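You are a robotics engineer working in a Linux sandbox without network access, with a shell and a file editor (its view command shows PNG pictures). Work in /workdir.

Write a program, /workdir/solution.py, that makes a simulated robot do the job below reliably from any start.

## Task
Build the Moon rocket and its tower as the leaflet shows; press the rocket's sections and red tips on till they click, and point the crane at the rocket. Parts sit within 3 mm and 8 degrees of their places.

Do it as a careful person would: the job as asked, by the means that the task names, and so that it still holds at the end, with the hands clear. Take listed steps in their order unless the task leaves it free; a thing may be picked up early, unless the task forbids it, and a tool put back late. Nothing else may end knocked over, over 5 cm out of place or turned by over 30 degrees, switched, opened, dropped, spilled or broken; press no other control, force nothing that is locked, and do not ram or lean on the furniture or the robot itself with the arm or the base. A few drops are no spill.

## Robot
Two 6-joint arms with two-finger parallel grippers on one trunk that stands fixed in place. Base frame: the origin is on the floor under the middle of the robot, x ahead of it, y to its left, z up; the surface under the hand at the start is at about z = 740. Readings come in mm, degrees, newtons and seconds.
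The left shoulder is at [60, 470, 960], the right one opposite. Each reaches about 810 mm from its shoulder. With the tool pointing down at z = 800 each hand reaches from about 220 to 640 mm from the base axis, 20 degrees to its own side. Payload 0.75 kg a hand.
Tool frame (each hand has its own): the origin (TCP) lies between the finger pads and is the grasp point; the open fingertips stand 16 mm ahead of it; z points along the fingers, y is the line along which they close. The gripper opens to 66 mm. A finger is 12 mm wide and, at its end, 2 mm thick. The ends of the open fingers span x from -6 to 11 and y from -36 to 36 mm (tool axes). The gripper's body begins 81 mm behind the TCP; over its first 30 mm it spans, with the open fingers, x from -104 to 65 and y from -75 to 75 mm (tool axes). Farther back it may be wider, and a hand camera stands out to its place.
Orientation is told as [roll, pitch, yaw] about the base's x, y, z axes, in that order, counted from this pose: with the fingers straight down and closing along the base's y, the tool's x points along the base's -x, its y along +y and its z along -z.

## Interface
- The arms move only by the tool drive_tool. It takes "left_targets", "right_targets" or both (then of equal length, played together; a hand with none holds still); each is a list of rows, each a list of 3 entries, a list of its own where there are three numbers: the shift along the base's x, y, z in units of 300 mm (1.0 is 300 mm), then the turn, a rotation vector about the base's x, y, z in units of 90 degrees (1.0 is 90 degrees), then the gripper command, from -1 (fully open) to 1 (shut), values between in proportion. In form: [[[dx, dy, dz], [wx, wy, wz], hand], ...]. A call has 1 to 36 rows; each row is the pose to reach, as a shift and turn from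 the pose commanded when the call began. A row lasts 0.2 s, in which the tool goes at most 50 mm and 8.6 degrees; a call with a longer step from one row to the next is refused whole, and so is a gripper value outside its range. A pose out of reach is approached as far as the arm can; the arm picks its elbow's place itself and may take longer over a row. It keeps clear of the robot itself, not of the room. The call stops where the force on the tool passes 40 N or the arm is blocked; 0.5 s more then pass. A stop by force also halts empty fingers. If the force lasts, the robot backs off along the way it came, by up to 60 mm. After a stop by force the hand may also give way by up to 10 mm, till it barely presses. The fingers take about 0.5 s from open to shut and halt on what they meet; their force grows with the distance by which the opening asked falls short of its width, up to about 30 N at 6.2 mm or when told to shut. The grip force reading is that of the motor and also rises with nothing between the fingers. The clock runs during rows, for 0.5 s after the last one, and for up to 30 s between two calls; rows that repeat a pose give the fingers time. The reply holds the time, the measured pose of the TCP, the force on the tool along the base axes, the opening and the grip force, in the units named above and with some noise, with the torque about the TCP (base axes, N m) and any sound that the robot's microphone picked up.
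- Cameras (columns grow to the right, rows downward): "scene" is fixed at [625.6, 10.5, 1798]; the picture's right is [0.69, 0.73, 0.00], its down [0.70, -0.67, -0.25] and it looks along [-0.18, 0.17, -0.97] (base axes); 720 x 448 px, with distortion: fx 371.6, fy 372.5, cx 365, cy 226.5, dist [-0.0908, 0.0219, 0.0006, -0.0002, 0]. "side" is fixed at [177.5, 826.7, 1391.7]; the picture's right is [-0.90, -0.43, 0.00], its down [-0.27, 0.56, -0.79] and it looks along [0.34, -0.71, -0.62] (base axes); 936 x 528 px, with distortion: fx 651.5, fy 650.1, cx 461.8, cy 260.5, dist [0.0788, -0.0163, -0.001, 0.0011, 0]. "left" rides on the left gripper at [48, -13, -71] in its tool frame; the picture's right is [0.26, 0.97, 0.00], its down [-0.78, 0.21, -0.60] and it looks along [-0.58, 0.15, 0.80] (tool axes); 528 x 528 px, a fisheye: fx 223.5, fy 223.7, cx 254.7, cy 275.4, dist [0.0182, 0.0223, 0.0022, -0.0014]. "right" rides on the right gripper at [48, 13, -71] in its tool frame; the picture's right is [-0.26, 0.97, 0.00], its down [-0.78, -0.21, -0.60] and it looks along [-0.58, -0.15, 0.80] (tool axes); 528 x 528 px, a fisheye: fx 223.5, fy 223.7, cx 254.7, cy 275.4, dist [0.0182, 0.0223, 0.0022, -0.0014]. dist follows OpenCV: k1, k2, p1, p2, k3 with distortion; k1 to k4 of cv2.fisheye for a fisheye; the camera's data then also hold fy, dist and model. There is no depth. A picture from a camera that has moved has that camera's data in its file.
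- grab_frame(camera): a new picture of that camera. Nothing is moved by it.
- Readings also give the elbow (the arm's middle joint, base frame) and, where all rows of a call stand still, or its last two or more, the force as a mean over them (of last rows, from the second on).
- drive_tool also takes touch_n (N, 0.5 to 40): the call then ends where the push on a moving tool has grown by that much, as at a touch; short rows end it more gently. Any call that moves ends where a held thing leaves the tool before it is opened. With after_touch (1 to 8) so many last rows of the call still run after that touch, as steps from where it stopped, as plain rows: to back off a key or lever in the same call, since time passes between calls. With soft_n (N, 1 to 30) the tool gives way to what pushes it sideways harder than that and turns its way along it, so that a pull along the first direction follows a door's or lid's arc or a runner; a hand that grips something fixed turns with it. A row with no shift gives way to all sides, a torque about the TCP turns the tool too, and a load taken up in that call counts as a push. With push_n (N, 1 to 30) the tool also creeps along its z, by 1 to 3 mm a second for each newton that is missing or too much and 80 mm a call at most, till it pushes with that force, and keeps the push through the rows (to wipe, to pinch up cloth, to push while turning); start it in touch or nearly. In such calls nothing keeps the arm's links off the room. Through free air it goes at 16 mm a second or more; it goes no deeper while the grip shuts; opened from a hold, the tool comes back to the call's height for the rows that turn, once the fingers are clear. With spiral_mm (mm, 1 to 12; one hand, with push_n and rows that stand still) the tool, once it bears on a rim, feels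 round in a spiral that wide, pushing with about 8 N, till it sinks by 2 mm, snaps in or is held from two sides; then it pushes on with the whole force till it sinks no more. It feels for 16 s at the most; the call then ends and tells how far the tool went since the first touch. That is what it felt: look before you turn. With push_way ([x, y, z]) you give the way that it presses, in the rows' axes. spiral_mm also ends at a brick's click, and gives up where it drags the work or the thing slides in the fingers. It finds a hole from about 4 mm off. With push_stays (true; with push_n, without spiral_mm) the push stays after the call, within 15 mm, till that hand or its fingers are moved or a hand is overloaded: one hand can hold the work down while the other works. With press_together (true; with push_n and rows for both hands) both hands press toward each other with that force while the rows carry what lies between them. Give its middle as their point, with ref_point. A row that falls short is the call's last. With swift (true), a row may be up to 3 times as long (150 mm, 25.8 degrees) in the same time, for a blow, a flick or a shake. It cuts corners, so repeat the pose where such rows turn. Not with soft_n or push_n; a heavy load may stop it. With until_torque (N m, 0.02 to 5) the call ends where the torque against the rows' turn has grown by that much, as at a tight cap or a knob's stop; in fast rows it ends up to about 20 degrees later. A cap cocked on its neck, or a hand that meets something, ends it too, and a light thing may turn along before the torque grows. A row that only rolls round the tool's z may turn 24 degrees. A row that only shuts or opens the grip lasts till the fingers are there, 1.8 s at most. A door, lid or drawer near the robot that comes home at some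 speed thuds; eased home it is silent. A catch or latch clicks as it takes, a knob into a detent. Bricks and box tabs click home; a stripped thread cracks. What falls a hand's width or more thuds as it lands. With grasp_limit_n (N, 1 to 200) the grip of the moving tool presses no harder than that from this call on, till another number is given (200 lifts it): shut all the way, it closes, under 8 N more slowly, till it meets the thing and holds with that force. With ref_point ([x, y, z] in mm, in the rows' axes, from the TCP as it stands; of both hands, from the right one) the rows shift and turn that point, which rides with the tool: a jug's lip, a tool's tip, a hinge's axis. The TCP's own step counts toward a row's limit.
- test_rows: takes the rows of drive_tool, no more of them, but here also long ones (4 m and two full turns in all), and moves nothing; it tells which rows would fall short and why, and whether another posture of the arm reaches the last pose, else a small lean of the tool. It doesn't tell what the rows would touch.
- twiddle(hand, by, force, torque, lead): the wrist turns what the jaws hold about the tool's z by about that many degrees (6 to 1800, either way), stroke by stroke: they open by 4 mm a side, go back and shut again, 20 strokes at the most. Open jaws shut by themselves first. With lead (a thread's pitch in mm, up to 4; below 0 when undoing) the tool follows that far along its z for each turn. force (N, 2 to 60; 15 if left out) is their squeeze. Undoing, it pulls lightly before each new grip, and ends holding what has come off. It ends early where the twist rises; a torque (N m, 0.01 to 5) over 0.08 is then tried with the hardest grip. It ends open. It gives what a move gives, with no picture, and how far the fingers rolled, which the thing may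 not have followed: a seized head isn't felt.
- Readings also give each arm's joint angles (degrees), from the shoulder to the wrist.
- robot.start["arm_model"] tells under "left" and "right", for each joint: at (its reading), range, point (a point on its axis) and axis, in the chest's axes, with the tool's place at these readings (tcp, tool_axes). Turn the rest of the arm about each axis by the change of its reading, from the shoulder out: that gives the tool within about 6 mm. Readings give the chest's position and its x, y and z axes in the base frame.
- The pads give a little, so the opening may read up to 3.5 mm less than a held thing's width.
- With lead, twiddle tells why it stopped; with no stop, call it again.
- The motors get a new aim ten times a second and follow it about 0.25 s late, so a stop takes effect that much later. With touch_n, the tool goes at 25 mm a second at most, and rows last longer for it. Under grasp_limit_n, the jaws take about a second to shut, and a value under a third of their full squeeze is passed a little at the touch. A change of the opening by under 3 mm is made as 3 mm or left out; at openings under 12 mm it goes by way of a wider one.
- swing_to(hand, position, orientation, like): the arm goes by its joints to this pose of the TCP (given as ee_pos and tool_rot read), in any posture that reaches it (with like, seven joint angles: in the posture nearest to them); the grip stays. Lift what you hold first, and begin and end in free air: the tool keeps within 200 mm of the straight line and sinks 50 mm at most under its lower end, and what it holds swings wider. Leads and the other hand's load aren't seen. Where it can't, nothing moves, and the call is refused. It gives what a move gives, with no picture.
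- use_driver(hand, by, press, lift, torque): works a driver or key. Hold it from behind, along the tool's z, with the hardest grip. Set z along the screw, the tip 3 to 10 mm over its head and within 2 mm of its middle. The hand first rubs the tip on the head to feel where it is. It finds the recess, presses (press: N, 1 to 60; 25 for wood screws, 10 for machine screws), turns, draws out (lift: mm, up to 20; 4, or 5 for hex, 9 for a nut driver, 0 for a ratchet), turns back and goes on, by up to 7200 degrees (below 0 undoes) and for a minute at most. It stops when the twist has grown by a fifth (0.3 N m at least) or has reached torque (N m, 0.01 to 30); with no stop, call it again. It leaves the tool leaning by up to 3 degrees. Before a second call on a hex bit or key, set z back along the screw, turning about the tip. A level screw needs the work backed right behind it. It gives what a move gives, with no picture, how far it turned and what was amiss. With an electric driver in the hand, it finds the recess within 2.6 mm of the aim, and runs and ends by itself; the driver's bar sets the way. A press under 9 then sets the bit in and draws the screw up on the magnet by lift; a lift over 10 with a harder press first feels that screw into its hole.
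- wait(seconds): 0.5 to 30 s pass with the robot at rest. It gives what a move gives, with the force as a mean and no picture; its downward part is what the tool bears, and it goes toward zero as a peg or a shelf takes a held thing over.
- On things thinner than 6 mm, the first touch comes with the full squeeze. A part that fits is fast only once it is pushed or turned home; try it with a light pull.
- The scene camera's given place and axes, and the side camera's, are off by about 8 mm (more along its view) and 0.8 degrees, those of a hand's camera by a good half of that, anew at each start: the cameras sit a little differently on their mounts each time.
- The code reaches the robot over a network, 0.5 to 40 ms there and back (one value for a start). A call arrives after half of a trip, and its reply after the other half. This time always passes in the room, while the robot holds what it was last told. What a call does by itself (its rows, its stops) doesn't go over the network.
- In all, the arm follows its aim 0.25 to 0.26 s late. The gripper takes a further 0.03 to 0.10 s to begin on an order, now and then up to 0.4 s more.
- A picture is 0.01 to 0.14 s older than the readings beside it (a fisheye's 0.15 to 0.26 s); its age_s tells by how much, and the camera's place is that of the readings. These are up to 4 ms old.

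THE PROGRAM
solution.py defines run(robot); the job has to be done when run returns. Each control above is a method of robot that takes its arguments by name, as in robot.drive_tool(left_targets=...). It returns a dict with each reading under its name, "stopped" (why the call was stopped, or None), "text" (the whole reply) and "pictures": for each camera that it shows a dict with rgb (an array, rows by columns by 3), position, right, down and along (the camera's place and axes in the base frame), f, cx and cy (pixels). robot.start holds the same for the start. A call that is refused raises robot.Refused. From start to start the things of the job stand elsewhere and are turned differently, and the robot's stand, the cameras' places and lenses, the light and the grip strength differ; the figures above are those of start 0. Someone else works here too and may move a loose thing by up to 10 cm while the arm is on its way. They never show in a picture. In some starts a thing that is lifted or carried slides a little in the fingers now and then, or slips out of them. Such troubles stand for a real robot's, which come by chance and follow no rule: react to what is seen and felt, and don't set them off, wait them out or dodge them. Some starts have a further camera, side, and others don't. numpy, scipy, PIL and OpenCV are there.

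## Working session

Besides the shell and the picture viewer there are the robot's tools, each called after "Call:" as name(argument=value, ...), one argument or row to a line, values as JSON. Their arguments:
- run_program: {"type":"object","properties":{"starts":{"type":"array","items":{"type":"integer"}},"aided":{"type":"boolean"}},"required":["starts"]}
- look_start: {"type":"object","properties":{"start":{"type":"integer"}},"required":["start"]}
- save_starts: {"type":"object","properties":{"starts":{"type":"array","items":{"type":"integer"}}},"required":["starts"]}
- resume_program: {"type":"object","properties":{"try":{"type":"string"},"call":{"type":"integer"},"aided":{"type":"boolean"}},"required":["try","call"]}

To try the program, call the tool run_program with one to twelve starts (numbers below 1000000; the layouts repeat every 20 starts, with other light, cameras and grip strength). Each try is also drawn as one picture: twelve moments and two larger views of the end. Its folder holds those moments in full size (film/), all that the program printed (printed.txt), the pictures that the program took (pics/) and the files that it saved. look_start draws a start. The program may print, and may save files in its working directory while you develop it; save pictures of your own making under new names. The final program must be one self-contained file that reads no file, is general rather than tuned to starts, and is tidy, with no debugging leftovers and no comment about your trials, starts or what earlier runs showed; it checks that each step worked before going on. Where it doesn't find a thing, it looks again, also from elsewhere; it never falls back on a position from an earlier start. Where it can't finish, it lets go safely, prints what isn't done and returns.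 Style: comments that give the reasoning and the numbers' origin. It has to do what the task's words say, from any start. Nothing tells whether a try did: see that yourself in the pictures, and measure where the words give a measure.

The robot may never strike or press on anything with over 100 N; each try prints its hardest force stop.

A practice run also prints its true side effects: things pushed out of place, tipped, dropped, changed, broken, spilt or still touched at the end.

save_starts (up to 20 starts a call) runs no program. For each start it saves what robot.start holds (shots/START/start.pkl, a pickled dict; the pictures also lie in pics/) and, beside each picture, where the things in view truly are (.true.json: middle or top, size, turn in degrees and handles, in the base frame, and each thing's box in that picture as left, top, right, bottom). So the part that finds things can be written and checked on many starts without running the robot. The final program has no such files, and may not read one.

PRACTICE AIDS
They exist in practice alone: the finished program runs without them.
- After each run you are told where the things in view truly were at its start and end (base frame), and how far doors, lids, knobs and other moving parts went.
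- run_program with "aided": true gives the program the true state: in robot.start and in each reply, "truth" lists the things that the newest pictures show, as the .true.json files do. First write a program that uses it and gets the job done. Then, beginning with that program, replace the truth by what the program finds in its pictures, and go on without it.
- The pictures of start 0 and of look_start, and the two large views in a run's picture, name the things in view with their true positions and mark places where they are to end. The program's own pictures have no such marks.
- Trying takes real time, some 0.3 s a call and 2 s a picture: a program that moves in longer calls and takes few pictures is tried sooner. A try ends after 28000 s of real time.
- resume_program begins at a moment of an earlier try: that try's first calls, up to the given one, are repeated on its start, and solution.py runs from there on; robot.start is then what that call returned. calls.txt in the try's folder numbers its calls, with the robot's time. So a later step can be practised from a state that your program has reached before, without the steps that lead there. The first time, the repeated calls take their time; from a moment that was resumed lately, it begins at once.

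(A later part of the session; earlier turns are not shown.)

```bash
cd /workdir; cat src/a_geom.py src/b_solids.py src/c_models.py
```

```text
import collections
import contextlib
import functools
import itertools

import cv2
import numpy as np
from scipy.ndimage import gaussian_filter1d
from scipy.optimize import least_squares
from scipy.spatial import ConvexHull
from scipy.spatial.transform import Rotation


# ------------------------------------------------------------------ poses
# A pose is a 4 x 4 matrix; lengths are in mm, angles in degrees unless noted.

def pose(place=(0, 0, 0), axes=None):
    T = np.eye(4)
    T[:3, 3] = place
    if axes is not None:
        T[:3, :3] = axes
    return T


def shift(x=0.0, y=0.0, z=0.0):
    return pose((x, y, z))


def rotation(vector):
    """The matrix of a rotation vector in radians."""
    return cv2.Rodrigues(np.asarray(vector, float))[0]


def rotation_vector(matrix):
    return Rotation.from_matrix(matrix).as_rotvec()


def turn(axis, angle):
    return pose(axes=rotation(np.eye(3)["xyz".index(axis)] * np.radians(angle)))


def upright(x, y, z, yaw=0.0):
    return shift(x, y, z) @ turn("z", yaw)


def inverse(T):
    return pose(-T[:3, :3].T @ T[:3, 3], T[:3, :3].T)


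def apply(T, points):
    return np.asarray(points, float) @ T[:3, :3].T + T[:3, 3]


def nudge(T, step):
    """Shifts a pose by step[:3] and turns it about its origin by step[3:] (radians, outer axes)."""
    return pose(T[:3, 3] + step[:3], rotation(step[3:]) @ T[:3, :3])


def gap(T, U):
    """The step that nudges T onto U."""
    return np.r_[U[:3, 3] - T[:3, 3], rotation_vector(U[:3, :3] @ T[:3, :3].T)]


def norm(v):
    return np.linalg.norm(v, axis=-1)


def unit(v):
    return v / (norm(v)[..., None] + 1e-12)


def bearing(v):
    return np.degrees(np.arctan2(v[1], v[0]))


def yaw_of(T):
    return bearing(T[:2, 0])


def lean_of(T):
    return np.degrees(np.arccos(np.clip(T[2, 2], -1, 1)))


def wrap(angle, period=360.0):
    return (angle + period / 2) % period - period / 2


def spread(x=0.0, y=0.0, z=0.0, roll=0.0, pitch=0.0, yaw=0.0):
    """Standard deviations (mm, degrees) as a matrix whose columns are the free steps of a pose."""
    sigma = np.r_[x, y, z, np.radians([roll, pitch, yaw])]
    return np.diag(sigma)[:, sigma > 0]


def spread_about(pivot, T, *sigmas):
    """The spread of a pose T that may shift along and turn about the axes of another pose."""
    steps = np.kron(np.eye(2), pivot[:3, :3]) @ spread(*sigmas)
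    steps[:3] += np.cross(steps[3:].T, T[:3, 3] - pivot[:3, 3]).T
    return steps


class Frame:
    """Something with a pose T, which may ride on a parent."""

    def __init__(self, T, parent=None):
        self.parent = parent
        self.T = T

    @property
    def T(self):
        return self.local if self.parent is None else self.parent.T @ self.local

    @T.setter
    def T(self, T):
        self.local = T if self.parent is None else inverse(self.parent.T) @ T

    def attach(self, parent):
        T = self.T
        self.parent = parent
        self.T = T

    def rides(self, other):
        return self is other or (self.parent is not None and self.parent.rides(other))
# ------------------------------------------------------------------ solids
# Things are modelled as convex solids. Rays cast at them tell which edges a
# camera sees and what colours lie on both sides of each edge.

# Typical colours (RGB) in the pictures, and how far a picture may differ from them: red plastic is
# glossy, bare metal mirrors its surroundings, and past the table anything may be behind an edge.
PAINTS = {
    "wood": (215, 183, 138, 1.3), "green": (110, 145, 112, 1), "blue": (92, 122, 165, 1),
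    "grey": (152, 155, 152, 1), "slate": (92, 91, 88, 1.3), "white": (220, 216, 195, 1),
    "black": (45, 44, 42, 2), "red": (165, 62, 46, 2), "orange": (200, 112, 50, 1.5),
    "yellow": (220, 188, 72, 1.3), "steel": (190, 190, 185, 1.5), "mirror": (120, 120, 115, 3),
    "hand": (32, 29, 24, 1.5), "slot": (60, 65, 60, 2), "lattice": (110, 52, 46, 2),
    "unknown": (170, 160, 145, 3),
}
PAINT = {name: index for index, name in enumerate(PAINTS)}
PAINT_LOG = np.log(np.array([paint[:3] for paint in PAINTS.values()]) + 6)
PAINT_SLACK = np.array([paint[3] for paint in PAINTS.values()], float)
# Highlights bleach a strong colour, so the stronger a hue is the more it varies.
HUE_SLACK = 0.1 * PAINT_SLACK + 0.45 * norm(PAINT_LOG - PAINT_LOG.mean(1, keepdims=True))
STEP, DARK_LINE, YELLOW_LINE = range(3)


def segment(a, b, spacing=1.5):
    """Points along a straight edge, with their tangents."""
    a, b = np.asarray(a, float), np.asarray(b, float)
    count = max(1, int(round(norm(b - a) / spacing)))
    along = (np.arange(count)[:, None] + 0.5) / count
    return a + along * (b - a), np.tile(unit(b - a), (count, 1))


def circle(x, y, z, radius, spacing=1.5):
    count = max(12, 4 * int(round(radius * np.pi / 2 / spacing)))
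    angle = (np.arange(count) + 0.5) * 2 * np.pi / count
    cos, sin = np.cos(angle), np.sin(angle)
    return np.c_[x + radius * cos, y + radius * sin, z + 0 * cos], np.c_[-sin, cos, 0 * cos]


class Cone:
    """An upright cylinder or cone frustum."""

    def __init__(self, z0, z1, r0, r1, paint, top=None, x=0.0, y=0.0):
        self.z0, self.z1, self.r0, self.r1 = z0, z1, r0, r1
        self.slope = (r1 - r0) / (z1 - z0)
        self.axis = np.array([x, y, 0.0])
        self.paint, self.top = PAINT[paint], PAINT[top or paint]
        self.creases = [circle(x, y, z0, r0), circle(x, y, z1, r1)]
        self.corners = np.vstack([points for points, _ in self.creases])

    def edges(self, eye):
        x, y, z = eye - self.axis
        cos = (self.r0 + self.slope * (z - self.z0)) / (np.hypot(x, y) + 1e-9)
        if abs(cos) >= 1:
            return self.creases
        angles = np.arctan2(y, x) + np.array([-1, 1]) * np.arccos(cos)
        return self.creases + [
            segment(self.axis + (self.r0 * c, self.r0 * s, self.z0), self.axis + (self.r1 * c, self.r1 * s, self.z1))
            for c, s in zip(np.cos(angles), np.sin(angles))]

    def hit(self, eye, rays):
        """Distance (inf for a miss), surface normal and paint where each ray enters."""
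        eye = eye - self.axis
        dz = np.where(abs(rays[:, 2]) < 1e-9, 1e-9, rays[:, 2])
        ends = np.sort(np.c_[(self.z0 - eye[2]) / dz, (self.z1 - eye[2]) / dz])
        radius, growth = self.r0 + self.slope * (eye[2] - self.z0), self.slope * dz
        a = rays[:, 0] ** 2 + rays[:, 1] ** 2 - growth ** 2 + 1e-12
        b = rays[:, :2] @ eye[:2] - radius * growth
        square = b * b - a * (eye[:2] @ eye[:2] - radius ** 2)
        root = np.sqrt(np.maximum(square, 0))
        # A ray steeper than the wall (a < 0) crosses it only once.
        enter = np.where((a > 0) | (growth > 0), (-b - root) / a, -np.inf)
        leave = np.where((a > 0) | (growth < 0), (-b + root) / a, np.inf)
        flat = ends[:, 0] > enter
        depth = np.maximum(enter, ends[:, 0])
        normal = np.c_[unit(eye[:2] + depth[:, None] * rays[:, :2]), np.full(len(rays), -self.slope)]
        normal = np.where(flat[:, None], np.outer(-np.sign(dz), (0, 0, 1)), unit(normal))
        met = (square > 0) & (depth > 0) & (depth < np.minimum(leave, ends[:, 1]))
        return np.where(met, depth, np.inf), normal, np.where(flat, self.top, self.paint)

    def distance(self, points):
        """A lower bound of the distance from the solid; negative inside."""
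        z = points[:, 2]
        wall = norm(points[:, :2] - self.axis[:2]) - self.r0 - self.slope * (np.clip(z, self.z0, self.z1) - self.z0)
        return np.maximum(wall / np.hypot(1, self.slope), np.maximum(self.z0 - z, z - self.z1))


class Hull:
    """The convex hull of some corners."""

    def __init__(self, corners, paint, top=None):
        self.corners = np.array(corners, float)
        hull = ConvexHull(self.corners)
        self.planes = hull.equations[np.unique(hull.equations.round(5), axis=0, return_index=True)[1]]
        self.paints = np.where(self.planes[:, 2] > 0.7, PAINT[top or paint], PAINT[paint])
        creases = {tuple(sorted(np.delete(face, k)))
                   for i, face in enumerate(hull.simplices) for k, j in enumerate(hull.neighbors[i])
                   if hull.equations[i, :3] @ hull.equations[j, :3] < 0.999}
        self.creases = [segment(*self.corners[list(pair)]) for pair in sorted(creases)]

    def edges(self, eye):
        return self.creases

    def hit(self, eye, rays):
        height = self.planes[:, :3] @ eye + self.planes[:, 3]
        rate = rays @ self.planes[:, :3].T + 1e-12
        cross = -height / rate
        enter = np.where(rate < 0, cross, -np.inf)
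        face, depth = enter.argmax(1), enter.max(1)
        met = (depth > 0) & (depth < np.where(rate > 0, cross, np.inf).min(1))
        return np.where(met, depth, np.inf), self.planes[face, :3], self.paints[face]

    def distance(self, points):
        return (points @ self.planes[:, :3].T + self.planes[:, 3]).max(1)


def box(x0, x1, y0, y1, z0, z1, paint, top=None, yaw=0.0):
    return Hull(apply(turn("z", yaw), list(itertools.product((x0, x1), (y0, y1), (z0, z1)))), paint, top)


def lathe(*rings):
    """Cones through rings (z, radius, paint of the wall below this ring[, paint of its top])."""
    return [Cone(low[0], high[0], low[1], high[1], *high[2:])
            for low, high in zip(rings, rings[1:]) if high[0] > low[0]]


class Shape:
    """Solids, and painted lines on them as (points, tangents, kind).

    Of a rounded shape only the outline counts, since its own creases show no sharp edges.
    doubt is how far (mm) an edge of the true thing may seem to lie from the model's."""

    def __init__(self, solids, lines=(), rounded=False, doubt=0.1):
        self.solids, self.lines, self.rounded, self.doubt = solids, list(lines), rounded, doubt
        corners = np.vstack([solid.corners for solid in solids])
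        self.low, self.high = corners.min(0), corners.max(0)
        self.middle = (self.low + self.high) / 2
        self.radius, self.radius_xy = norm(corners - self.middle).max(), norm(corners[:, :2]).max()

    def distance(self, points):
        return np.min([solid.distance(points) for solid in self.solids], axis=0)

    def skin(self, spacing):
        """Points that cover the surface, about spacing apart."""
        found = []
        for solid in self.solids:
            ranges = zip(solid.corners.min(0), solid.corners.max(0))
            grid = np.array(list(itertools.product(*(np.linspace(a, b, 2 + int((b - a) / spacing)) for a, b in ranges))))
            depth = solid.distance(grid)
            found.append(grid[(depth < 0.01) & (depth > -0.7 * spacing)])
            found += [points[::int(spacing / 1.5)] for points, _ in solid.creases]
        found = np.vstack(found)
        return found[np.unique(np.round(found * 1.5 / spacing), axis=0, return_index=True)[1]]


class Body(Frame):
    """A shape at a pose."""

    def __init__(self, name, shape, T, parent=None):
        super().__init__(T, parent)
        self.name, self.shape = name, shape

    def distance(self, points):
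        return self.shape.distance(apply(inverse(self.T), points))


def cast(bodies, eye, rays):
    """For each ray the first thing met: distance, body index (-1: the table or beyond), normal, paint."""
    table = np.where(rays[:, 2] < -1e-3, (TABLE_Z - eye[2]) / np.minimum(rays[:, 2], -1e-3), 1e4)
    depth, index = table + 2, np.full(len(rays), -1)
    normal = np.tile((0.0, 0.0, 1.0), (len(rays), 1))
    paint = np.where(table < 450, PAINT["wood"], PAINT["unknown"])
    for i, body in enumerate(bodies):
        T = body.T
        local_eye, axes, middle = apply(inverse(T), eye), T[:3, :3], apply(T, body.shape.middle) - eye
        near = np.flatnonzero(middle @ middle - np.maximum(rays @ middle, 0) ** 2 < body.shape.radius ** 2)
        local_rays = rays[near] @ axes
        for solid in body.shape.solids if len(near) else ():
            d, n, p = solid.hit(local_eye, local_rays)
            first = d < depth[near]
            at = near[first]
            depth[at], index[at], normal[at], paint[at] = d[first], i, n[first] @ axes.T, p[first]
    return depth, index, normal, paint


# ------------------------------------------------------------------ the kit
# Dimensions are measured from pictures of the kit. A part's origin is the middle of its foot.

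TABLE_Z, TRAY_FLOOR, PAD_TOP = 740.0, 4.0, 22.0
WORK_AREA = (200.0, -650.0), (800.0, 650.0)  # the corners of what the arms can reach of the table
ROCKET_X, TOWER_X, BOOSTER_OFFSET = 40.0, -75.0, 44.5  # along the pad's length
FIN_RADIUS = 41.2  # from the rocket's axis to the middle of a fin whose rail is in its slot


def round_peg(z0, z1, radius, bevel=0.8):
    return lathe((z0, radius), (z1 - bevel, radius, "white"), (z1, radius - bevel, "white"))


def square_peg(z0, z1, half, paint, place=np.eye(4)):
    rings = (half, z0), (half, z1 - 1), (half - 1, z1)
    return Hull(apply(place, [(a * r, b * r, z) for a in (-1, 1) for b in (-1, 1) for r, z in rings]), paint)


def pad_shape():
    z = PAD_TOP
    solids = [box(-114, 114, -74.3, 74.3, 0, z, "slate", "grey"), Cone(z, z + 0.02, 36.7, 36.7, "slate", x=ROCKET_X),
              Hull(apply(upright(ROCKET_X, 0, z, 45), box(-9.1, 9.1, -9.1, 9.1, 0, 9.9, "white").corners), "white"),
              box(TOWER_X - 7, TOWER_X + 7, -7, 7, z, z + 11.9, "white")]
    solids += [Cone(z, z + 11.9, 5.9, 5.9, "white", x=ROCKET_X + side * BOOSTER_OFFSET) for side in (-1, 1)]
    lines = [(*circle(ROCKET_X, 0, z, 65.8), YELLOW_LINE)]
    lines += [(*segment((k * 230 / 12, -71, z), (k * 230 / 12, 71, z), 4), DARK_LINE) for k in range(-5, 6)]
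    lines += [(*segment((-111, k * 150 / 8, z), (111, k * 150 / 8, z), 4), DARK_LINE) for k in range(-3, 4)]
    return Shape(solids, lines, doubt=0.25)


def tray_shape(paint):
    solids = [box(-136, 136, -106, 106, 0.6, TRAY_FLOOR, paint)]
    for yaw, (out, along) in zip((0, 90, 180, 270), ((140, 110), (110, 140)) * 2):
        rim = (out - 0.6, 0.5), (out - 0.2, 8.6), (out - 3.5, 8.6), (out - 5, 0.5)
        solids.append(Hull(apply(turn("z", yaw), [(x, side * (along - 11), z) for x, z in rim for side in (-1, 1)]), paint))
    return Shape(solids, rounded=True, doubt=0.7)


def leaflet_shape():
    """A card that faces its -x and leans back by 22 degrees against a prop."""
    return Shape([Hull([(x, y, z) for y in (-215, 215) for x, z in ((0, 0), (111, 275), (150, 0))], "white")])


def stand_shape():
    """The plate that both arms are bolted to."""
    return Shape([box(-400, 185, -650, 650, 700, 835, "unknown")])


def tail_shape():
    """The four T-slots are drawn as dark inlays."""
    solids = lathe((0, 30.1), (32.2, 30.1, "mirror"), (34.2, 28.1, "mirror", "white")) + round_peg(34.2, 43.1, 12.1)
    neck = [(x, y, z) for y in (-2.33, 2.33) for x, z in ((18.4, 0), (30.12, 0), (30.12, 32.2), (28.1, 34.22), (18.4, 34.22))]
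    for yaw in (0, 90, 180, 270):
        solids += [box(13.8, 18.4, -4.3, 4.3, 33, 34.22, "slot", yaw=yaw), Hull(apply(turn("z", yaw), neck), "slot")]
    return Shape(solids)


def fin_shape():
    plate = [(x, y, z) for y in (-1.9, 1.9) for x, z in ((-23.1, 0), (27.1, 0), (27.1, 16.9), (5.2, 33.2), (-23.1, 33.2))]
    return Shape([Hull(plate, "red"), box(-27.1, -23.1, -3.9, 3.9, 0, 33.2, "red")])


def tower_shape():
    return Shape([box(-13.2, 13.2, -13.2, 13.2, z0, z1, paint)
                  for z0, z1, paint in ((0, 14, "red"), (14, 97.3, "lattice"), (97.3, 100.2, "red"))]
                 + [square_peg(100.2, 112, 6.9, "red")])


def crane_shape():
    return Shape([box(-13, 13, -13, 13, 0, 29.8, "yellow"), box(-29.9, -13, -8.8, 8.8, 14.4, 28.5, "grey"),
                  box(13, 79.3, -4.2, 4.2, 20.4, 29, "yellow")])


def finger_shapes(side):
    """The blade and the knuckle of a finger, from its inner face at the tip; side is the sign of its y."""
    def blade(z):
        back = 16 - z
        return [(x, side * y, z) for x in (7.4 + 0.198 * back, -2.4 - 0.354 * back)
                for y in (0.25 + 0.095 * back, 2.2 + 0.428 * back)]

    knuckle = [(x, side * y, z) for y in (5.5, 31)
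               for x, z in ((19, -37), (29, -43), (31, -53), (26, -63), (22, -85), (-26, -85), (-30, -54), (10, -54))]
    return Shape([Hull(blade(16) + blade(-55), "hand")], rounded=True), Shape([Hull(knuckle, "hand")])


FINGERS = {side: finger_shapes(side) for side in (-1, 1)}
RAIL = Shape([box(-35, 20, -80, 80, -103, -74, "hand")])  # what the fingers slide on
SHAPES = {
    "tail": tail_shape(),
    "fin": fin_shape(),
    "first": Shape(lathe((0, 25.1), (75.7, 25.1, "white"), (80.4, 25.1, "mirror", "white")) + round_peg(80.4, 89.3, 11.9)),
    "booster": Shape(lathe((0, 13), (12.6, 13, "mirror"), (99.1, 13, "white")) + round_peg(99.1, 106.9, 7),
                     [(*circle(0, 0, z, 13), DARK_LINE) for z in (35.6, 59.7, 83.8)]),
    "tip": Shape(lathe((0, 13), *((z, r, "red") for z, r in ((7, 13), (13, 12.5), (19, 11.1), (24.5, 9.1), (28.5, 6.7),
                                                              (32, 4), (34.5, 1)))), rounded=True),
    "ring": Shape(lathe((0, 25.1), (16.2, 25.1, "black", "slate")) + round_peg(16.2, 25.2, 12.1)),
    "second": Shape(lathe((0, 25.1), (8.6, 25.1, "white"), (13.2, 25.1, "orange"), (44.4, 25.1, "white"), (56.6, 17.6, "white"))
                    + round_peg(56.6, 65.4, 9)),
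    "third": Shape(lathe((0, 17.5), (7, 17.5, "black"), (28.1, 17.5, "white"), (39.6, 12.6, "white")) + round_peg(39.6, 47.4, 7),
                   [(*circle(0, 0, 25.9, 17.5), DARK_LINE)]),
    "capsule": Shape(lathe((0, 12.5), (17.6, 12.5, "mirror"), (27.3, 7.4, "mirror", "steel")) + round_peg(27.3, 33.9, 3.7, 0.5)),
    "escape": Shape(lathe((0, 7.4), (11.2, 7.4, "orange")) + lathe((11.2, 5.8), (23.9, 5.8, "white"), (32.5, 1.2, "orange"))),
    "tower": tower_shape(),
    "crane": crane_shape(),
}
```

```bash
cd /workdir; cat src/d_vision.py src/e_arm.py
```

```text
# ------------------------------------------------------------------ pictures

class Picture(Frame):
    """A picture with its lens. T is the camera's pose (right, down, along), as read at first."""

    def __init__(self, data):
        self.data = data
        self.rgb = np.asarray(data["rgb"], np.float32)
        u, _, v = np.linalg.svd(np.c_[data["right"], data["down"], data["along"]])
        self.read = pose(data["position"], u @ v)
        super().__init__(self.read)
        self.focal = float(data["f"])
        self.fisheye = data.get("model") == "fisheye"
        self.fingers = []

    def freeze(self):
        """Leaves a hand's picture where it was taken, and the fingers in it too."""
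        self.attach(None)
        for finger in self.fingers:
            finger.attach(self)

    def project(self, points):
        T = self.T
        x, y, z = np.moveaxis((points - T[:3, 3]) @ T[:3, :3], -1, 0)
        k = self.data.get("dist", np.zeros(5))
        if self.fisheye:
            r = np.hypot(x, y) + 1e-9
            angle = np.minimum(np.arctan2(r, z), 1.5)
            a2 = angle * angle
            scale = angle * (1 + a2 * (k[0] + a2 * (k[1] + a2 * (k[2] + a2 * k[3])))) / r
            x, y = x * scale, y * scale
        else:
            x, y = x / np.maximum(z, 1), y / np.maximum(z, 1)
            r2 = np.minimum(x * x + y * y, 2)
            scale = 1 + r2 * (k[0] + r2 * (k[1] + r2 * k[4]))
            x, y = (x * scale + 2 * k[2] * x * y + k[3] * (r2 + 2 * x * x),
                    y * scale + 2 * k[3] * x * y + k[2] * (r2 + 2 * y * y))
        return np.stack([self.focal * x + self.data["cx"], self.data.get("fy", self.focal) * y + self.data["cy"]], -1)

    def rays(self, pixels):
        """The directions that pixels look along, in the base frame."""
        lens = np.array([[self.focal, 0, self.data["cx"]], [0, self.data.get("fy", self.focal), self.data["cy"]], [0, 0, 1]])
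        undistort = cv2.fisheye.undistortPoints if self.fisheye else cv2.undistortPoints
        flat = undistort(pixels.reshape(-1, 1, 2).astype(float), lens, np.array(self.data.get("dist", np.zeros(5)), float))
        return unit(np.c_[flat[:, 0], np.ones(len(flat))]) @ self.T[:3, :3].T

    def shows(self, pixels, margin=6):
        rows, columns = self.rgb.shape[:2]
        inside = np.all((pixels > margin) & (pixels < (columns - margin, rows - margin)), axis=-1)
        if self.fisheye:  # the lens's image circle is as wide as the picture
            inside &= norm(pixels - (self.data["cx"], self.data["cy"])) < columns / 2 - margin
        return inside

    def sample(self, pixels, image=None):
        """Colours at pixels given as an array of rows x columns x 2."""
        image = self.rgb if image is None else image
        return cv2.remap(image, pixels.astype(np.float32), None, cv2.INTER_LINEAR, borderMode=cv2.BORDER_REPLICATE)


class Edges:
    """The edges of some bodies that a picture should show, one sample every few pixels."""

    FIELDS = "owner group kind local tangent contrast slack weight".split()

    def __init__(self, picture, bodies, wanted, spacing=3.0):
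        self.picture, self.bodies = picture, bodies + picture.fingers
        eye = picture.T[:3, 3]
        runs = []
        for body in wanted:
            local_eye = apply(inverse(body.T), eye)
            lines = [(*edge, STEP) for solid in body.shape.solids for edge in solid.edges(local_eye)]
            runs += [(self.bodies.index(body), *line) for line in lines + body.shape.lines]
        sizes = [len(run[1]) for run in runs]
        self.owner, self.kind = (np.repeat([run[k] for run in runs], sizes) for k in (0, 3))
        self.local, self.tangent = (np.vstack([run[k] for run in runs]) for k in (1, 2))
        self.group = np.repeat(np.arange(len(runs)), sizes)
        self.contrast, self.slack, self.weight = np.zeros((sum(sizes), 3)), np.ones((sum(sizes), 2)), np.ones(sum(sizes))
        self.place()
        strides = np.r_[0, np.minimum(norm(np.diff(self.pixels, axis=0)), spacing)]
        self.keep(picture.shows(self.pixels) & (np.diff(np.cumsum(strides) // spacing, prepend=-1) > 0))
        self.judge()

    def keep(self, mask):
        for field in self.FIELDS:
            setattr(self, field, getattr(self, field)[mask])
        self.place()

    def place(self):
        """Projects the samples. 'across' is how far (px) an edge moves for each mm that it is shifted."""
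        poses = np.array([body.T for body in self.bodies])[self.owner]
        self.points = np.einsum("nij,nj->ni", poses[:, :3, :3], self.local) + poses[:, :3, 3]
        tangent = np.einsum("nij,nj->ni", poses[:, :3, :3], self.tangent)
        self.sight = self.points - self.picture.T[:3, 3]
        self.side = unit(np.cross(self.sight, tangent))
        self.pixels, ahead, beside = self.picture.project(self.points + 0.1 * np.stack([0 * tangent, tangent, self.side]))
        self.along = unit(ahead - self.pixels)
        self.normal = self.along[:, ::-1] * (-1, 1)
        rate = 10 * ((beside - self.pixels) * self.normal).sum(1)
        self.normal *= np.sign(rate)[:, None]
        self.across = self.side * abs(rate)[:, None]
        self.doubt = np.array([body.shape.doubt for body in self.bodies])[self.owner] * abs(rate)

    def judge(self):
        """Casts rays 0.3 and 2.2 px to both sides: drops hidden samples, and distrusts crowded ones."""
        offsets = np.array([-2.2, -0.3, 0.3, 2.2])[:, None, None] / self.picture.focal
        rays = unit(unit(self.sight) + offsets * self.side).reshape(-1, 3)
        found = cast(self.bodies, self.picture.T[:3, 3], rays)
        far_a, a, b, far_b = zip(*(np.split(field, 4) for field in found))
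        distance = norm(self.sight)
        own = [(hit[1] == self.owner) & (abs(hit[0] - distance) < 2 + 0.03 * distance) for hit in (a, b)]
        free = np.minimum(a[0], b[0]) > 0.97 * distance - 2
        # Light comes from above, so tops are brighter than walls.
        shade = [PAINT_LOG[hit[3]] + np.log(0.65 + 0.35 * np.maximum(hit[2][:, 2:], 0)) for hit in (a, b)]
        self.contrast = shade[1] - shade[0]
        self.slack = np.c_[0.3 * np.maximum(PAINT_SLACK[a[3]], PAINT_SLACK[b[3]]) + 0.45 * abs(self.contrast.mean(1)),
                           np.hypot(HUE_SLACK[a[3]], HUE_SLACK[b[3]])]
        rounded = np.array([body.shape.rounded for body in self.bodies] + [False])

        def alike(p, q):
            smooth = ((p[2] * q[2]).sum(1) > 0.85) & (abs(p[0] - q[0]) < 0.08 * p[0])
            return (p[1] == q[1]) & (p[3] == q[3]) & (smooth | rounded[p[1]])

        self.weight = np.where(alike(a, far_a) & alike(b, far_b), 1.0, 0.15)
        faint = (self.kind == DARK_LINE) & (norm(self.across) < 1.15)  # thinner than half a pixel
        self.keep((own[0] | own[1]) & free & ~faint & (alike(a, b) == (self.kind != STEP)))

    def rates(self, free):
        """How far (px) each sample moves for a unit step of each column of the spreads of the free things."""
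        rates = 0
        for thing, sigma in free.items():
            sign = np.array([body.rides(thing) - self.picture.rides(thing) for body in self.bodies])[self.owner]
            rates = rates + np.c_[self.across, np.cross(self.points - thing.T[:3, 3], self.across)] @ sigma * sign[:, None]
        return rates

    def precision(self):
        """Each sample scatters by 0.3 px, and all along one edge may share a bias of 0.15 px and the model's error."""
        return self.weight / (0.3 ** 2 + (0.15 ** 2 + self.doubt ** 2) * np.bincount(self.group, self.weight)[self.group])

    def search(self, reach):
        """Finds what could be each edge within reach (px): offsets and likelihoods, samples x candidates."""
        offsets = np.arange(-2 * int(reach) - 10, 2 * int(reach) + 11) / 2
        line = self.pixels[:, None] + offsets[:, None] * self.normal[:, None]
        colour = np.mean([self.picture.sample(line + k * self.along[:, None]) for k in (-1, 0, 1)], axis=0)
        level = gaussian_filter1d(colour.mean(2), 4, axis=1) + 25
        response = norm(gaussian_filter1d(colour, 1.4, axis=1, order=1)) / level / 0.035
        for kind, channel, width, faint in ((DARK_LINE, (0.33, 0.33, 0.33), 2.2, 0.0012),
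                                            (YELLOW_LINE, (-0.5, -0.5, 1), 3.6, 0.0015)):
            rows = self.kind == kind
            ridge = gaussian_filter1d(colour[rows] @ channel, width, axis=1, order=2, truncate=6)
            response[rows] = np.maximum(ridge, 0) / level[rows] / faint
        before, here, after = response[:, 7:-9], response[:, 8:-8], response[:, 9:-7]
        peak = (here > before) & (here >= after)
        likely = np.where(peak, here ** 2 / (here ** 2 + 1), 0)
        # The change of colour across a true edge is about what the two paints give.
        logs = np.log(colour + 6)
        miss = logs[:, 12:-4] - logs[:, 4:-12] - self.contrast[:, None]
        bright = miss.mean(2)
        cost = (bright / self.slack[:, :1]) ** 2 + (norm(miss - bright[..., None]) / self.slack[:, 1:]) ** 2
        likely *= np.where(self.kind[:, None] == STEP, 0.08 + 0.92 * np.exp(-cost / 2), 1)
        where = offsets[8:-8] + 0.25 * (after - before) / np.maximum(2 * here - before - after, 1e-9) * peak
        best = np.argsort(-likely, axis=1)[:, :2 + int(reach) // 3]
        return np.take_along_axis(where, best, 1), np.take_along_axis(likely, best, 1)


def agreement(found, moved, blur):
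    """Shares of the candidates, and each sample's support, once the model's edges have moved so far (px)."""
    where, likely = found
    share = likely * np.exp(-0.5 * ((where - moved[..., None]) / np.reshape(blur, (-1, 1))) ** 2)
    return share, share.sum(-1)


def settle(found, rates, weight, prior, start, blurs):
    """Least squares with soft matches, from coarse to fine. Returns the steps, their information, a score."""
    x = start
    for blur in blurs:
        share, support = agreement(found, rates @ x, blur)
        aim = (share * found[0]).sum(1) / (support + 1e-9)
        w = weight * support / (support + 0.15) * np.minimum(1, 1.7 * blurs[-1] / blur)
        information = rates.T @ (rates * w[:, None]) + np.eye(len(x))
        x = np.linalg.solve(information, rates.T @ (w * aim) - prior)
    support = agreement(found, rates @ x, blurs[-1])[1]
    return x, information, (weight * np.log1p(support / 0.15)).sum() * 0.5 - 0.5 * ((x + prior) ** 2).sum()


class Fit:
    """Moves things until the edges of the wanted bodies lie on those in some pictures.

    free maps each thing that may move (a body, a hand, the camera) to the spread of its pose;
    what rides on it moves along. The spreads in linked share their columns, which come first."""

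    def __init__(self, pictures, bodies, wanted, free, linked=None, reach=(6, 3), guesses=0):
        linked = linked or {}
        ends = np.cumsum([max([0] + [sigma.shape[1] for sigma in linked.values()])]
                         + [sigma.shape[1] for sigma in free.values()])
        self.free = {thing: np.zeros((6, ends[-1])) for thing in [*linked, *free]}
        for thing, sigma in linked.items():
            self.free[thing][:, :ends[0]] = sigma
        for (thing, sigma), first, last in zip(free.items(), ends, ends[1:]):
            self.free[thing][:, first:last] = sigma
        self.before = {thing: thing.local for thing in self.free}
        self.x, self.information, self.support = np.zeros(ends[-1]), np.eye(ends[-1]), None
        for number, pixels in enumerate(reach):
            self.edges = [Edges(picture, bodies, wanted, spacing=3.0 if pixels < 8 else 5.0) for picture in pictures if wanted]
            self.edges = [edges for edges in self.edges if len(edges.owner)]
            if not self.edges:
                break
            found = np.concatenate([edges.search(pixels) for edges in self.edges], axis=1)
            rates = np.vstack([edges.rates(self.free) for edges in self.edges])
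            weight = np.concatenate([edges.precision() for edges in self.edges])
            starts, widest = [0 * self.x], pixels / 2
            if guesses and number == 0:
                widest = max(1.5, pixels / 6)
                trials = np.random.default_rng(0).normal(size=(guesses, len(self.x)))
                trials *= np.linspace(0, 1.3, guesses)[:, None]
                some = slice(None, None, 1 + len(weight) // 250)
                support = agreement(found[:, some], trials @ rates[some].T, widest)[1]
                starts += list(trials[np.argsort(-np.log1p(support / 0.15) @ weight[some])[:6]])
            doubt = np.concatenate([edges.doubt for edges in self.edges])
            blurs = np.hypot(np.r_[np.geomspace(widest, 0.7, 6 + int(pixels) // 2), 0.7, 0.7][:, None], 0.7 * doubt)
            step, self.information, _ = max(
                (settle(found, rates, weight, self.x, start, blurs) for start in starts), key=lambda result: result[2])
            self.support = agreement(found, rates @ step, blurs[-1])[1]
            self.x = self.x + step
            for thing, sigma in self.free.items():
                thing.T = nudge(thing.T, sigma @ step)

    def undo(self):
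        for thing, local in self.before.items():
            thing.local = local

    def seen(self, *bodies):
        """The share of these bodies' expected edges that the pictures bear out, and their number.

        Thin lines don't count: from afar they are too faint, and a grid also fits when it is a square off."""
        weight = np.concatenate([[]] + [edges.weight * (edges.kind != DARK_LINE)
                                        * np.array([body in bodies for body in edges.bodies])[edges.owner] for edges in self.edges])
        return (weight @ (self.support > 0.15) / weight.sum(), weight.sum()) if weight.any() else (0.0, 0.0)
# ------------------------------------------------------------------ the arm's chain

OPEN = 66.0
TOOL_DOWN = pose(axes=np.diag([-1.0, 1.0, -1.0]))


def tool_pose(place, angles):
    """A pose from the position and the roll, pitch and yaw of the readings."""
    return pose(place, Rotation.from_euler("xyz", angles, degrees=True).as_matrix()) @ TOOL_DOWN


class Chain:
    """One arm's kinematics, with its lengths and ranges from robot.start["arm_model"].

    The six angles (radians) are the heading of the arm, the pitch of the upper arm from upright,
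    the elbow, the forearm's roll, the wrist's pitch and the tool's roll, the same way round for both arms."""

    def __init__(self, model, chest):
        joints = [0, 1, 3, 4, 5, 6]  # the third entry of the model is a joint that these arms lack
        points, at = np.array(model["point"]) + chest, np.radians(model["at"])
        self.shoulder = points[1]
        self.upper, self.fore = norm(points[3] - points[1]), norm(points[5] - points[3])
        self.hand = norm(np.array(model["tcp"]) + chest - points[5])
        # The upper arm is cranked: shoulder and elbow aren't in line with its joint's zero.
        self.crank = np.arccos((points[3, 2] - points[1, 2]) / self.upper)
        heading = at[0] * model["axis"][0][2]
        self.crank *= np.sign((points[3] - points[1])[:2] @ (np.cos(heading), np.sin(heading)))
        self.crank -= at[1]
        self.limits = np.radians(model["range"])[joints]

    def frames(self, q):
        """Each joint's point and axis, and the tool's pose."""
        def about(axis, angle):
            return rotation(np.eye(3)[axis] * angle)

        waist = about(2, q[0])
        elbow = self.shoulder + waist @ about(1, q[1] + self.crank) @ (0, 0, self.upper)
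        fore = waist @ about(1, q[1] + q[2] - np.pi / 2)
        wrist = elbow + fore[:, 0] * self.fore
        rolled = fore @ about(0, q[3])
        hand = rolled @ about(1, q[4]) @ about(0, q[5])
        tool = pose(wrist + hand[:, 0] * self.hand, np.c_[-hand[:, 2], hand[:, 1], hand[:, 0]])
        points = np.array([self.shoulder, self.shoulder, elbow, wrist, wrist, wrist])
        axes = np.array([(0, 0, 1), waist[:, 1], waist[:, 1], fore[:, 0], rolled[:, 1], hand[:, 0]])
        return points, axes, tool

    def jacobian(self, q):
        points, axes, tool = self.frames(q)
        return np.c_[np.cross(axes, tool[:3, 3] - points), axes].T

    def burden(self, q):
        """The torques (N m) that the links' weights put on the joints, from a guess at their masses."""
        points, axes, tool = self.frames(q)
        links = (1, (points[1] + points[2]) / 2, 7.8), (2, 0.4 * points[2] + 0.6 * points[3], 7.2), \
            (5, points[3] + 90 * tool[:3, 2] - 10 * tool[:3, 0], 6.5)  # the last joint before it, its middle, N
        return sum((np.cross(middle - points, (0, 0, -weight / 1000)) * axes).sum(1) * (np.arange(6) <= joint)
                   for joint, middle, weight in links)

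    def wrist(self, T):
        return T[..., :3, 3] - self.hand * T[..., :3, 2] - self.shoulder

    def stretch(self, T):
        """The wrist's distance from the shoulder, as a share of the longest."""
        return norm(self.wrist(T)) / (self.upper + self.fore)

    def angles(self, T):
        """The angles for one or many tool poses. Too far a wrist gives an all but straight arm.

        The elbow is up and the wrist's pitch positive, so no way between two postures crosses a singular one."""
        wrist = self.wrist(T)
        far = np.minimum(norm(wrist), 0.998 * (self.upper + self.fore))
        heading, rise = np.arctan2(wrist[..., 1], wrist[..., 0]), np.arctan2(wrist[..., 2], norm(wrist[..., :2]))
        upper = rise + np.arccos(np.clip((self.upper ** 2 + far ** 2 - self.fore ** 2) / (2 * self.upper * far), -1, 1))
        fore = rise - np.arccos(np.clip((self.fore ** 2 + far ** 2 - self.upper ** 2) / (2 * self.fore * far), -1, 1))
        along = np.stack([np.cos(heading) * np.cos(fore), np.sin(heading) * np.cos(fore), np.sin(fore)], -1)
        left = np.stack([-np.sin(heading), np.cos(heading), 0 * heading], -1)
        hand = np.stack([along, left, np.cross(along, left)], -2) @ T[..., :3, :3]
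        lift = np.pi / 2 - upper - self.crank
        return np.stack([heading, lift, np.pi / 2 - fore - lift, np.arctan2(hand[..., 1, 2], -hand[..., 2, 2]),
                         np.arccos(np.clip(hand[..., 0, 2], -1, 1)), np.arctan2(hand[..., 0, 1], -hand[..., 0, 0])], -1)


class Arm(Frame):
    """An arm with its hand. T is the tool's true pose, as far as the pictures have told it."""

    # What makes the readings wrong: offsets of the six joints, of the shoulder's place and of the
    # tool, and a small remainder that changes with the posture.
    DOUBT = np.r_[np.radians([1.2, 1, 1, 2.5, 2.5, 3.5]), 4, 4, 4, 0.7, 0.7, 0.7, np.radians([0.2, 0.2, 0.2]),
                  0.9, 0.9, 0.9, np.radians([0.2, 0.2, 0.2])]
    REMAINDER = slice(15, 21)
    # Measured from commands and readings: a joint hangs by SAG for each N m that it bears, and friction lets it
    # trail its command whichever way it last went, by PLAY and by DRAG for each N m.
    SAG = np.radians([0, 0.185, 0.165, 1, 0.45, 0])
    PLAY = np.radians([0.25, 0.2, 0.35, 0.08, 0.06, 0.25])
    DRAG = np.radians([0, 0.075, 0, 0, 0, 0])
    # N mm for each radian that a joint is kept from its command, from the force readings in a press.
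    STIFFNESS = 1000 * np.array([85, 265, 227, 54, 70, 20])

    def __init__(self, hand, start):
        self.hand, self.side = hand, 1 if hand == "left" else -1
        model, chest = start["arm_model"][hand], np.array(start["chest position"])
        self.chain = Chain(model, chest)
        self.error = np.zeros(len(self.DOUBT))
        super().__init__(np.eye(4))
        tool = pose(np.array(model["tcp"]) + chest, Rotation.from_matrix(np.array(model["tool_axes"]).T).as_matrix())
        self.given_mount = inverse(tool) @ Picture(start["pictures"][hand]).read
        self.mount = self.given_mount
        self.held, self.opening = None, OPEN
        self.read(start)
        self.take_over(self.chain.frames(self.q)[2], sure=False)
        # The camera sits a little off its told place (4 mm, half a degree); the fingers in its picture show how.
        picture = self.mounted(Picture(start["pictures"][hand]))
        Fit([picture], [], picture.fingers[:4:2], {picture: spread(4, 4, 4, 0.35, 0.35, 0.35)}, None, (30, 10, 4), 3000)
        self.mount = picture.local

    def mounted(self, picture):
        """Makes a picture of this hand's camera ride on the hand, with the fingers as they are now."""
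        picture.parent, picture.local = self, self.mount
        picture.fingers = [Body("finger", shape, self.T @ shift(0, side * self.width / 2, 0), self)
                           for side in (-1, 1) for shape in FINGERS[side]] + [Body("rail", RAIL, self.T, self)]
        return picture

    def take_over(self, command, sure):
        """Goes on from a command that the robot has set by itself."""
        self.command, self.sure, self.slack, self.bias = command, sure, np.zeros(6), np.zeros(6)

    def lead(self, q, slack):
        """How far the command must lead the joints, when they have taken up this share (-1 to 1) of their play."""
        burden = self.chain.burden(q)
        return -self.SAG * burden + slack * (self.PLAY + self.DRAG * abs(burden))

    def read(self, reply):
        self.width, self.force = reply[self.hand + "_gripper_width"], np.array(reply[self.hand + "_wrist_force"])
        self.locate(tool_pose(reply[self.hand + "_ee_pos"], reply[self.hand + "_tool_rot"]))

    def locate(self, reading=None):
        if reading is not None:
            self.q = self.chain.angles(reading)
        self.T = self.tool_at(self.q)

    def tool_at(self, q):
        """The tool's true pose where the joints read q."""
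        joints, place, tool, remainder = np.split(self.error, (6, 9, 15))
        return nudge(self.chain.frames(q + joints)[2] @ nudge(np.eye(4), tool), remainder + np.r_[place, 0, 0, 0])

    def angles(self, T):
        """What the joints must read for the tool to be truly at T (one pose or many)."""
        joints, place, tool, remainder = np.split(self.error, (6, 9, 15))
        T = T.copy()
        T[..., :3, 3] -= place + remainder[:3]
        T[..., :3, :3] = rotation(-remainder[3:]) @ T[..., :3, :3]
        return self.chain.angles(T @ inverse(nudge(np.eye(4), tool))) - joints

    def sensitivity(self):
        """The step of the tool's pose for a unit of each error."""
        return np.c_[self.chain.jacobian(self.q + self.error[:6]), np.eye(6, 3), np.kron(np.eye(2), self.T[:3, :3]),
                     np.eye(6)]

    def feasible(self, q):
        """The nearest angles within the joints' ranges, with 2 degrees to spare for the lead of the command."""
        return np.clip(q, *(self.chain.limits + np.radians([2, -2])).T)

    def line(self, start, goal, stride):
        """Joint angles along a straight way between poses, in steps of at most stride (mm, or sixths of a degree)."""
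        step = gap(start, goal)
        count = int(max(norm(step[:3]), 6 * np.degrees(norm(step[3:]))) / stride) + 1
        return list(self.feasible(self.angles(np.array([nudge(start, step * k / count) for k in range(1, count + 1)]))))

    def sweep(self, start, goal):
        """Joint angles that turn evenly from one posture to another, in steps well within a row's limit."""
        step = goal - start
        rates = np.array([self.chain.jacobian(start + share * step) @ step for share in (0, 0.25, 0.5, 0.75, 1)])
        count = int(max(norm(rates[:, :3]).max() / 28, np.degrees(max(norm(rates[:, 3:]).max(), abs(step).max())) / 5.5)) + 1
        return [start + step * k / count for k in range(1, count + 1)]

    def yielding(self):
        """How far each joint's command must be set off for the tool to push straight down with 1 N.

        Simply commanding a lower pose would push sideways too, by up to half as much."""
        return -self.chain.jacobian(self.q)[2] / self.STIFFNESS

    def commands(self, path, push=0.0):
        """The poses to command so that the joints read these angles in spite of their friction, pushing down (N)."""
        # The robot misses each command by 0.1 degrees or so. A joint that is right already is better left to stick.
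        moving = abs(np.array(path) - self.q).max(0) > np.radians(0.06)
        poses, before, pushed = [], self.q, push * self.yielding()
        for q in path:
            self.slack = moving * np.clip(self.slack + (q - before) / np.radians(0.03), -1, 1)
            poses.append(self.chain.frames(q + pushed + self.bias + self.lead(q, self.slack))[2])
            before = q
        return poses

    def row(self, T):
        step = gap(self.command, T)
        return [list(step[:3] / 300), list(np.degrees(step[3:]) / 90), float(1 - 2 * self.opening / OPEN)]
```

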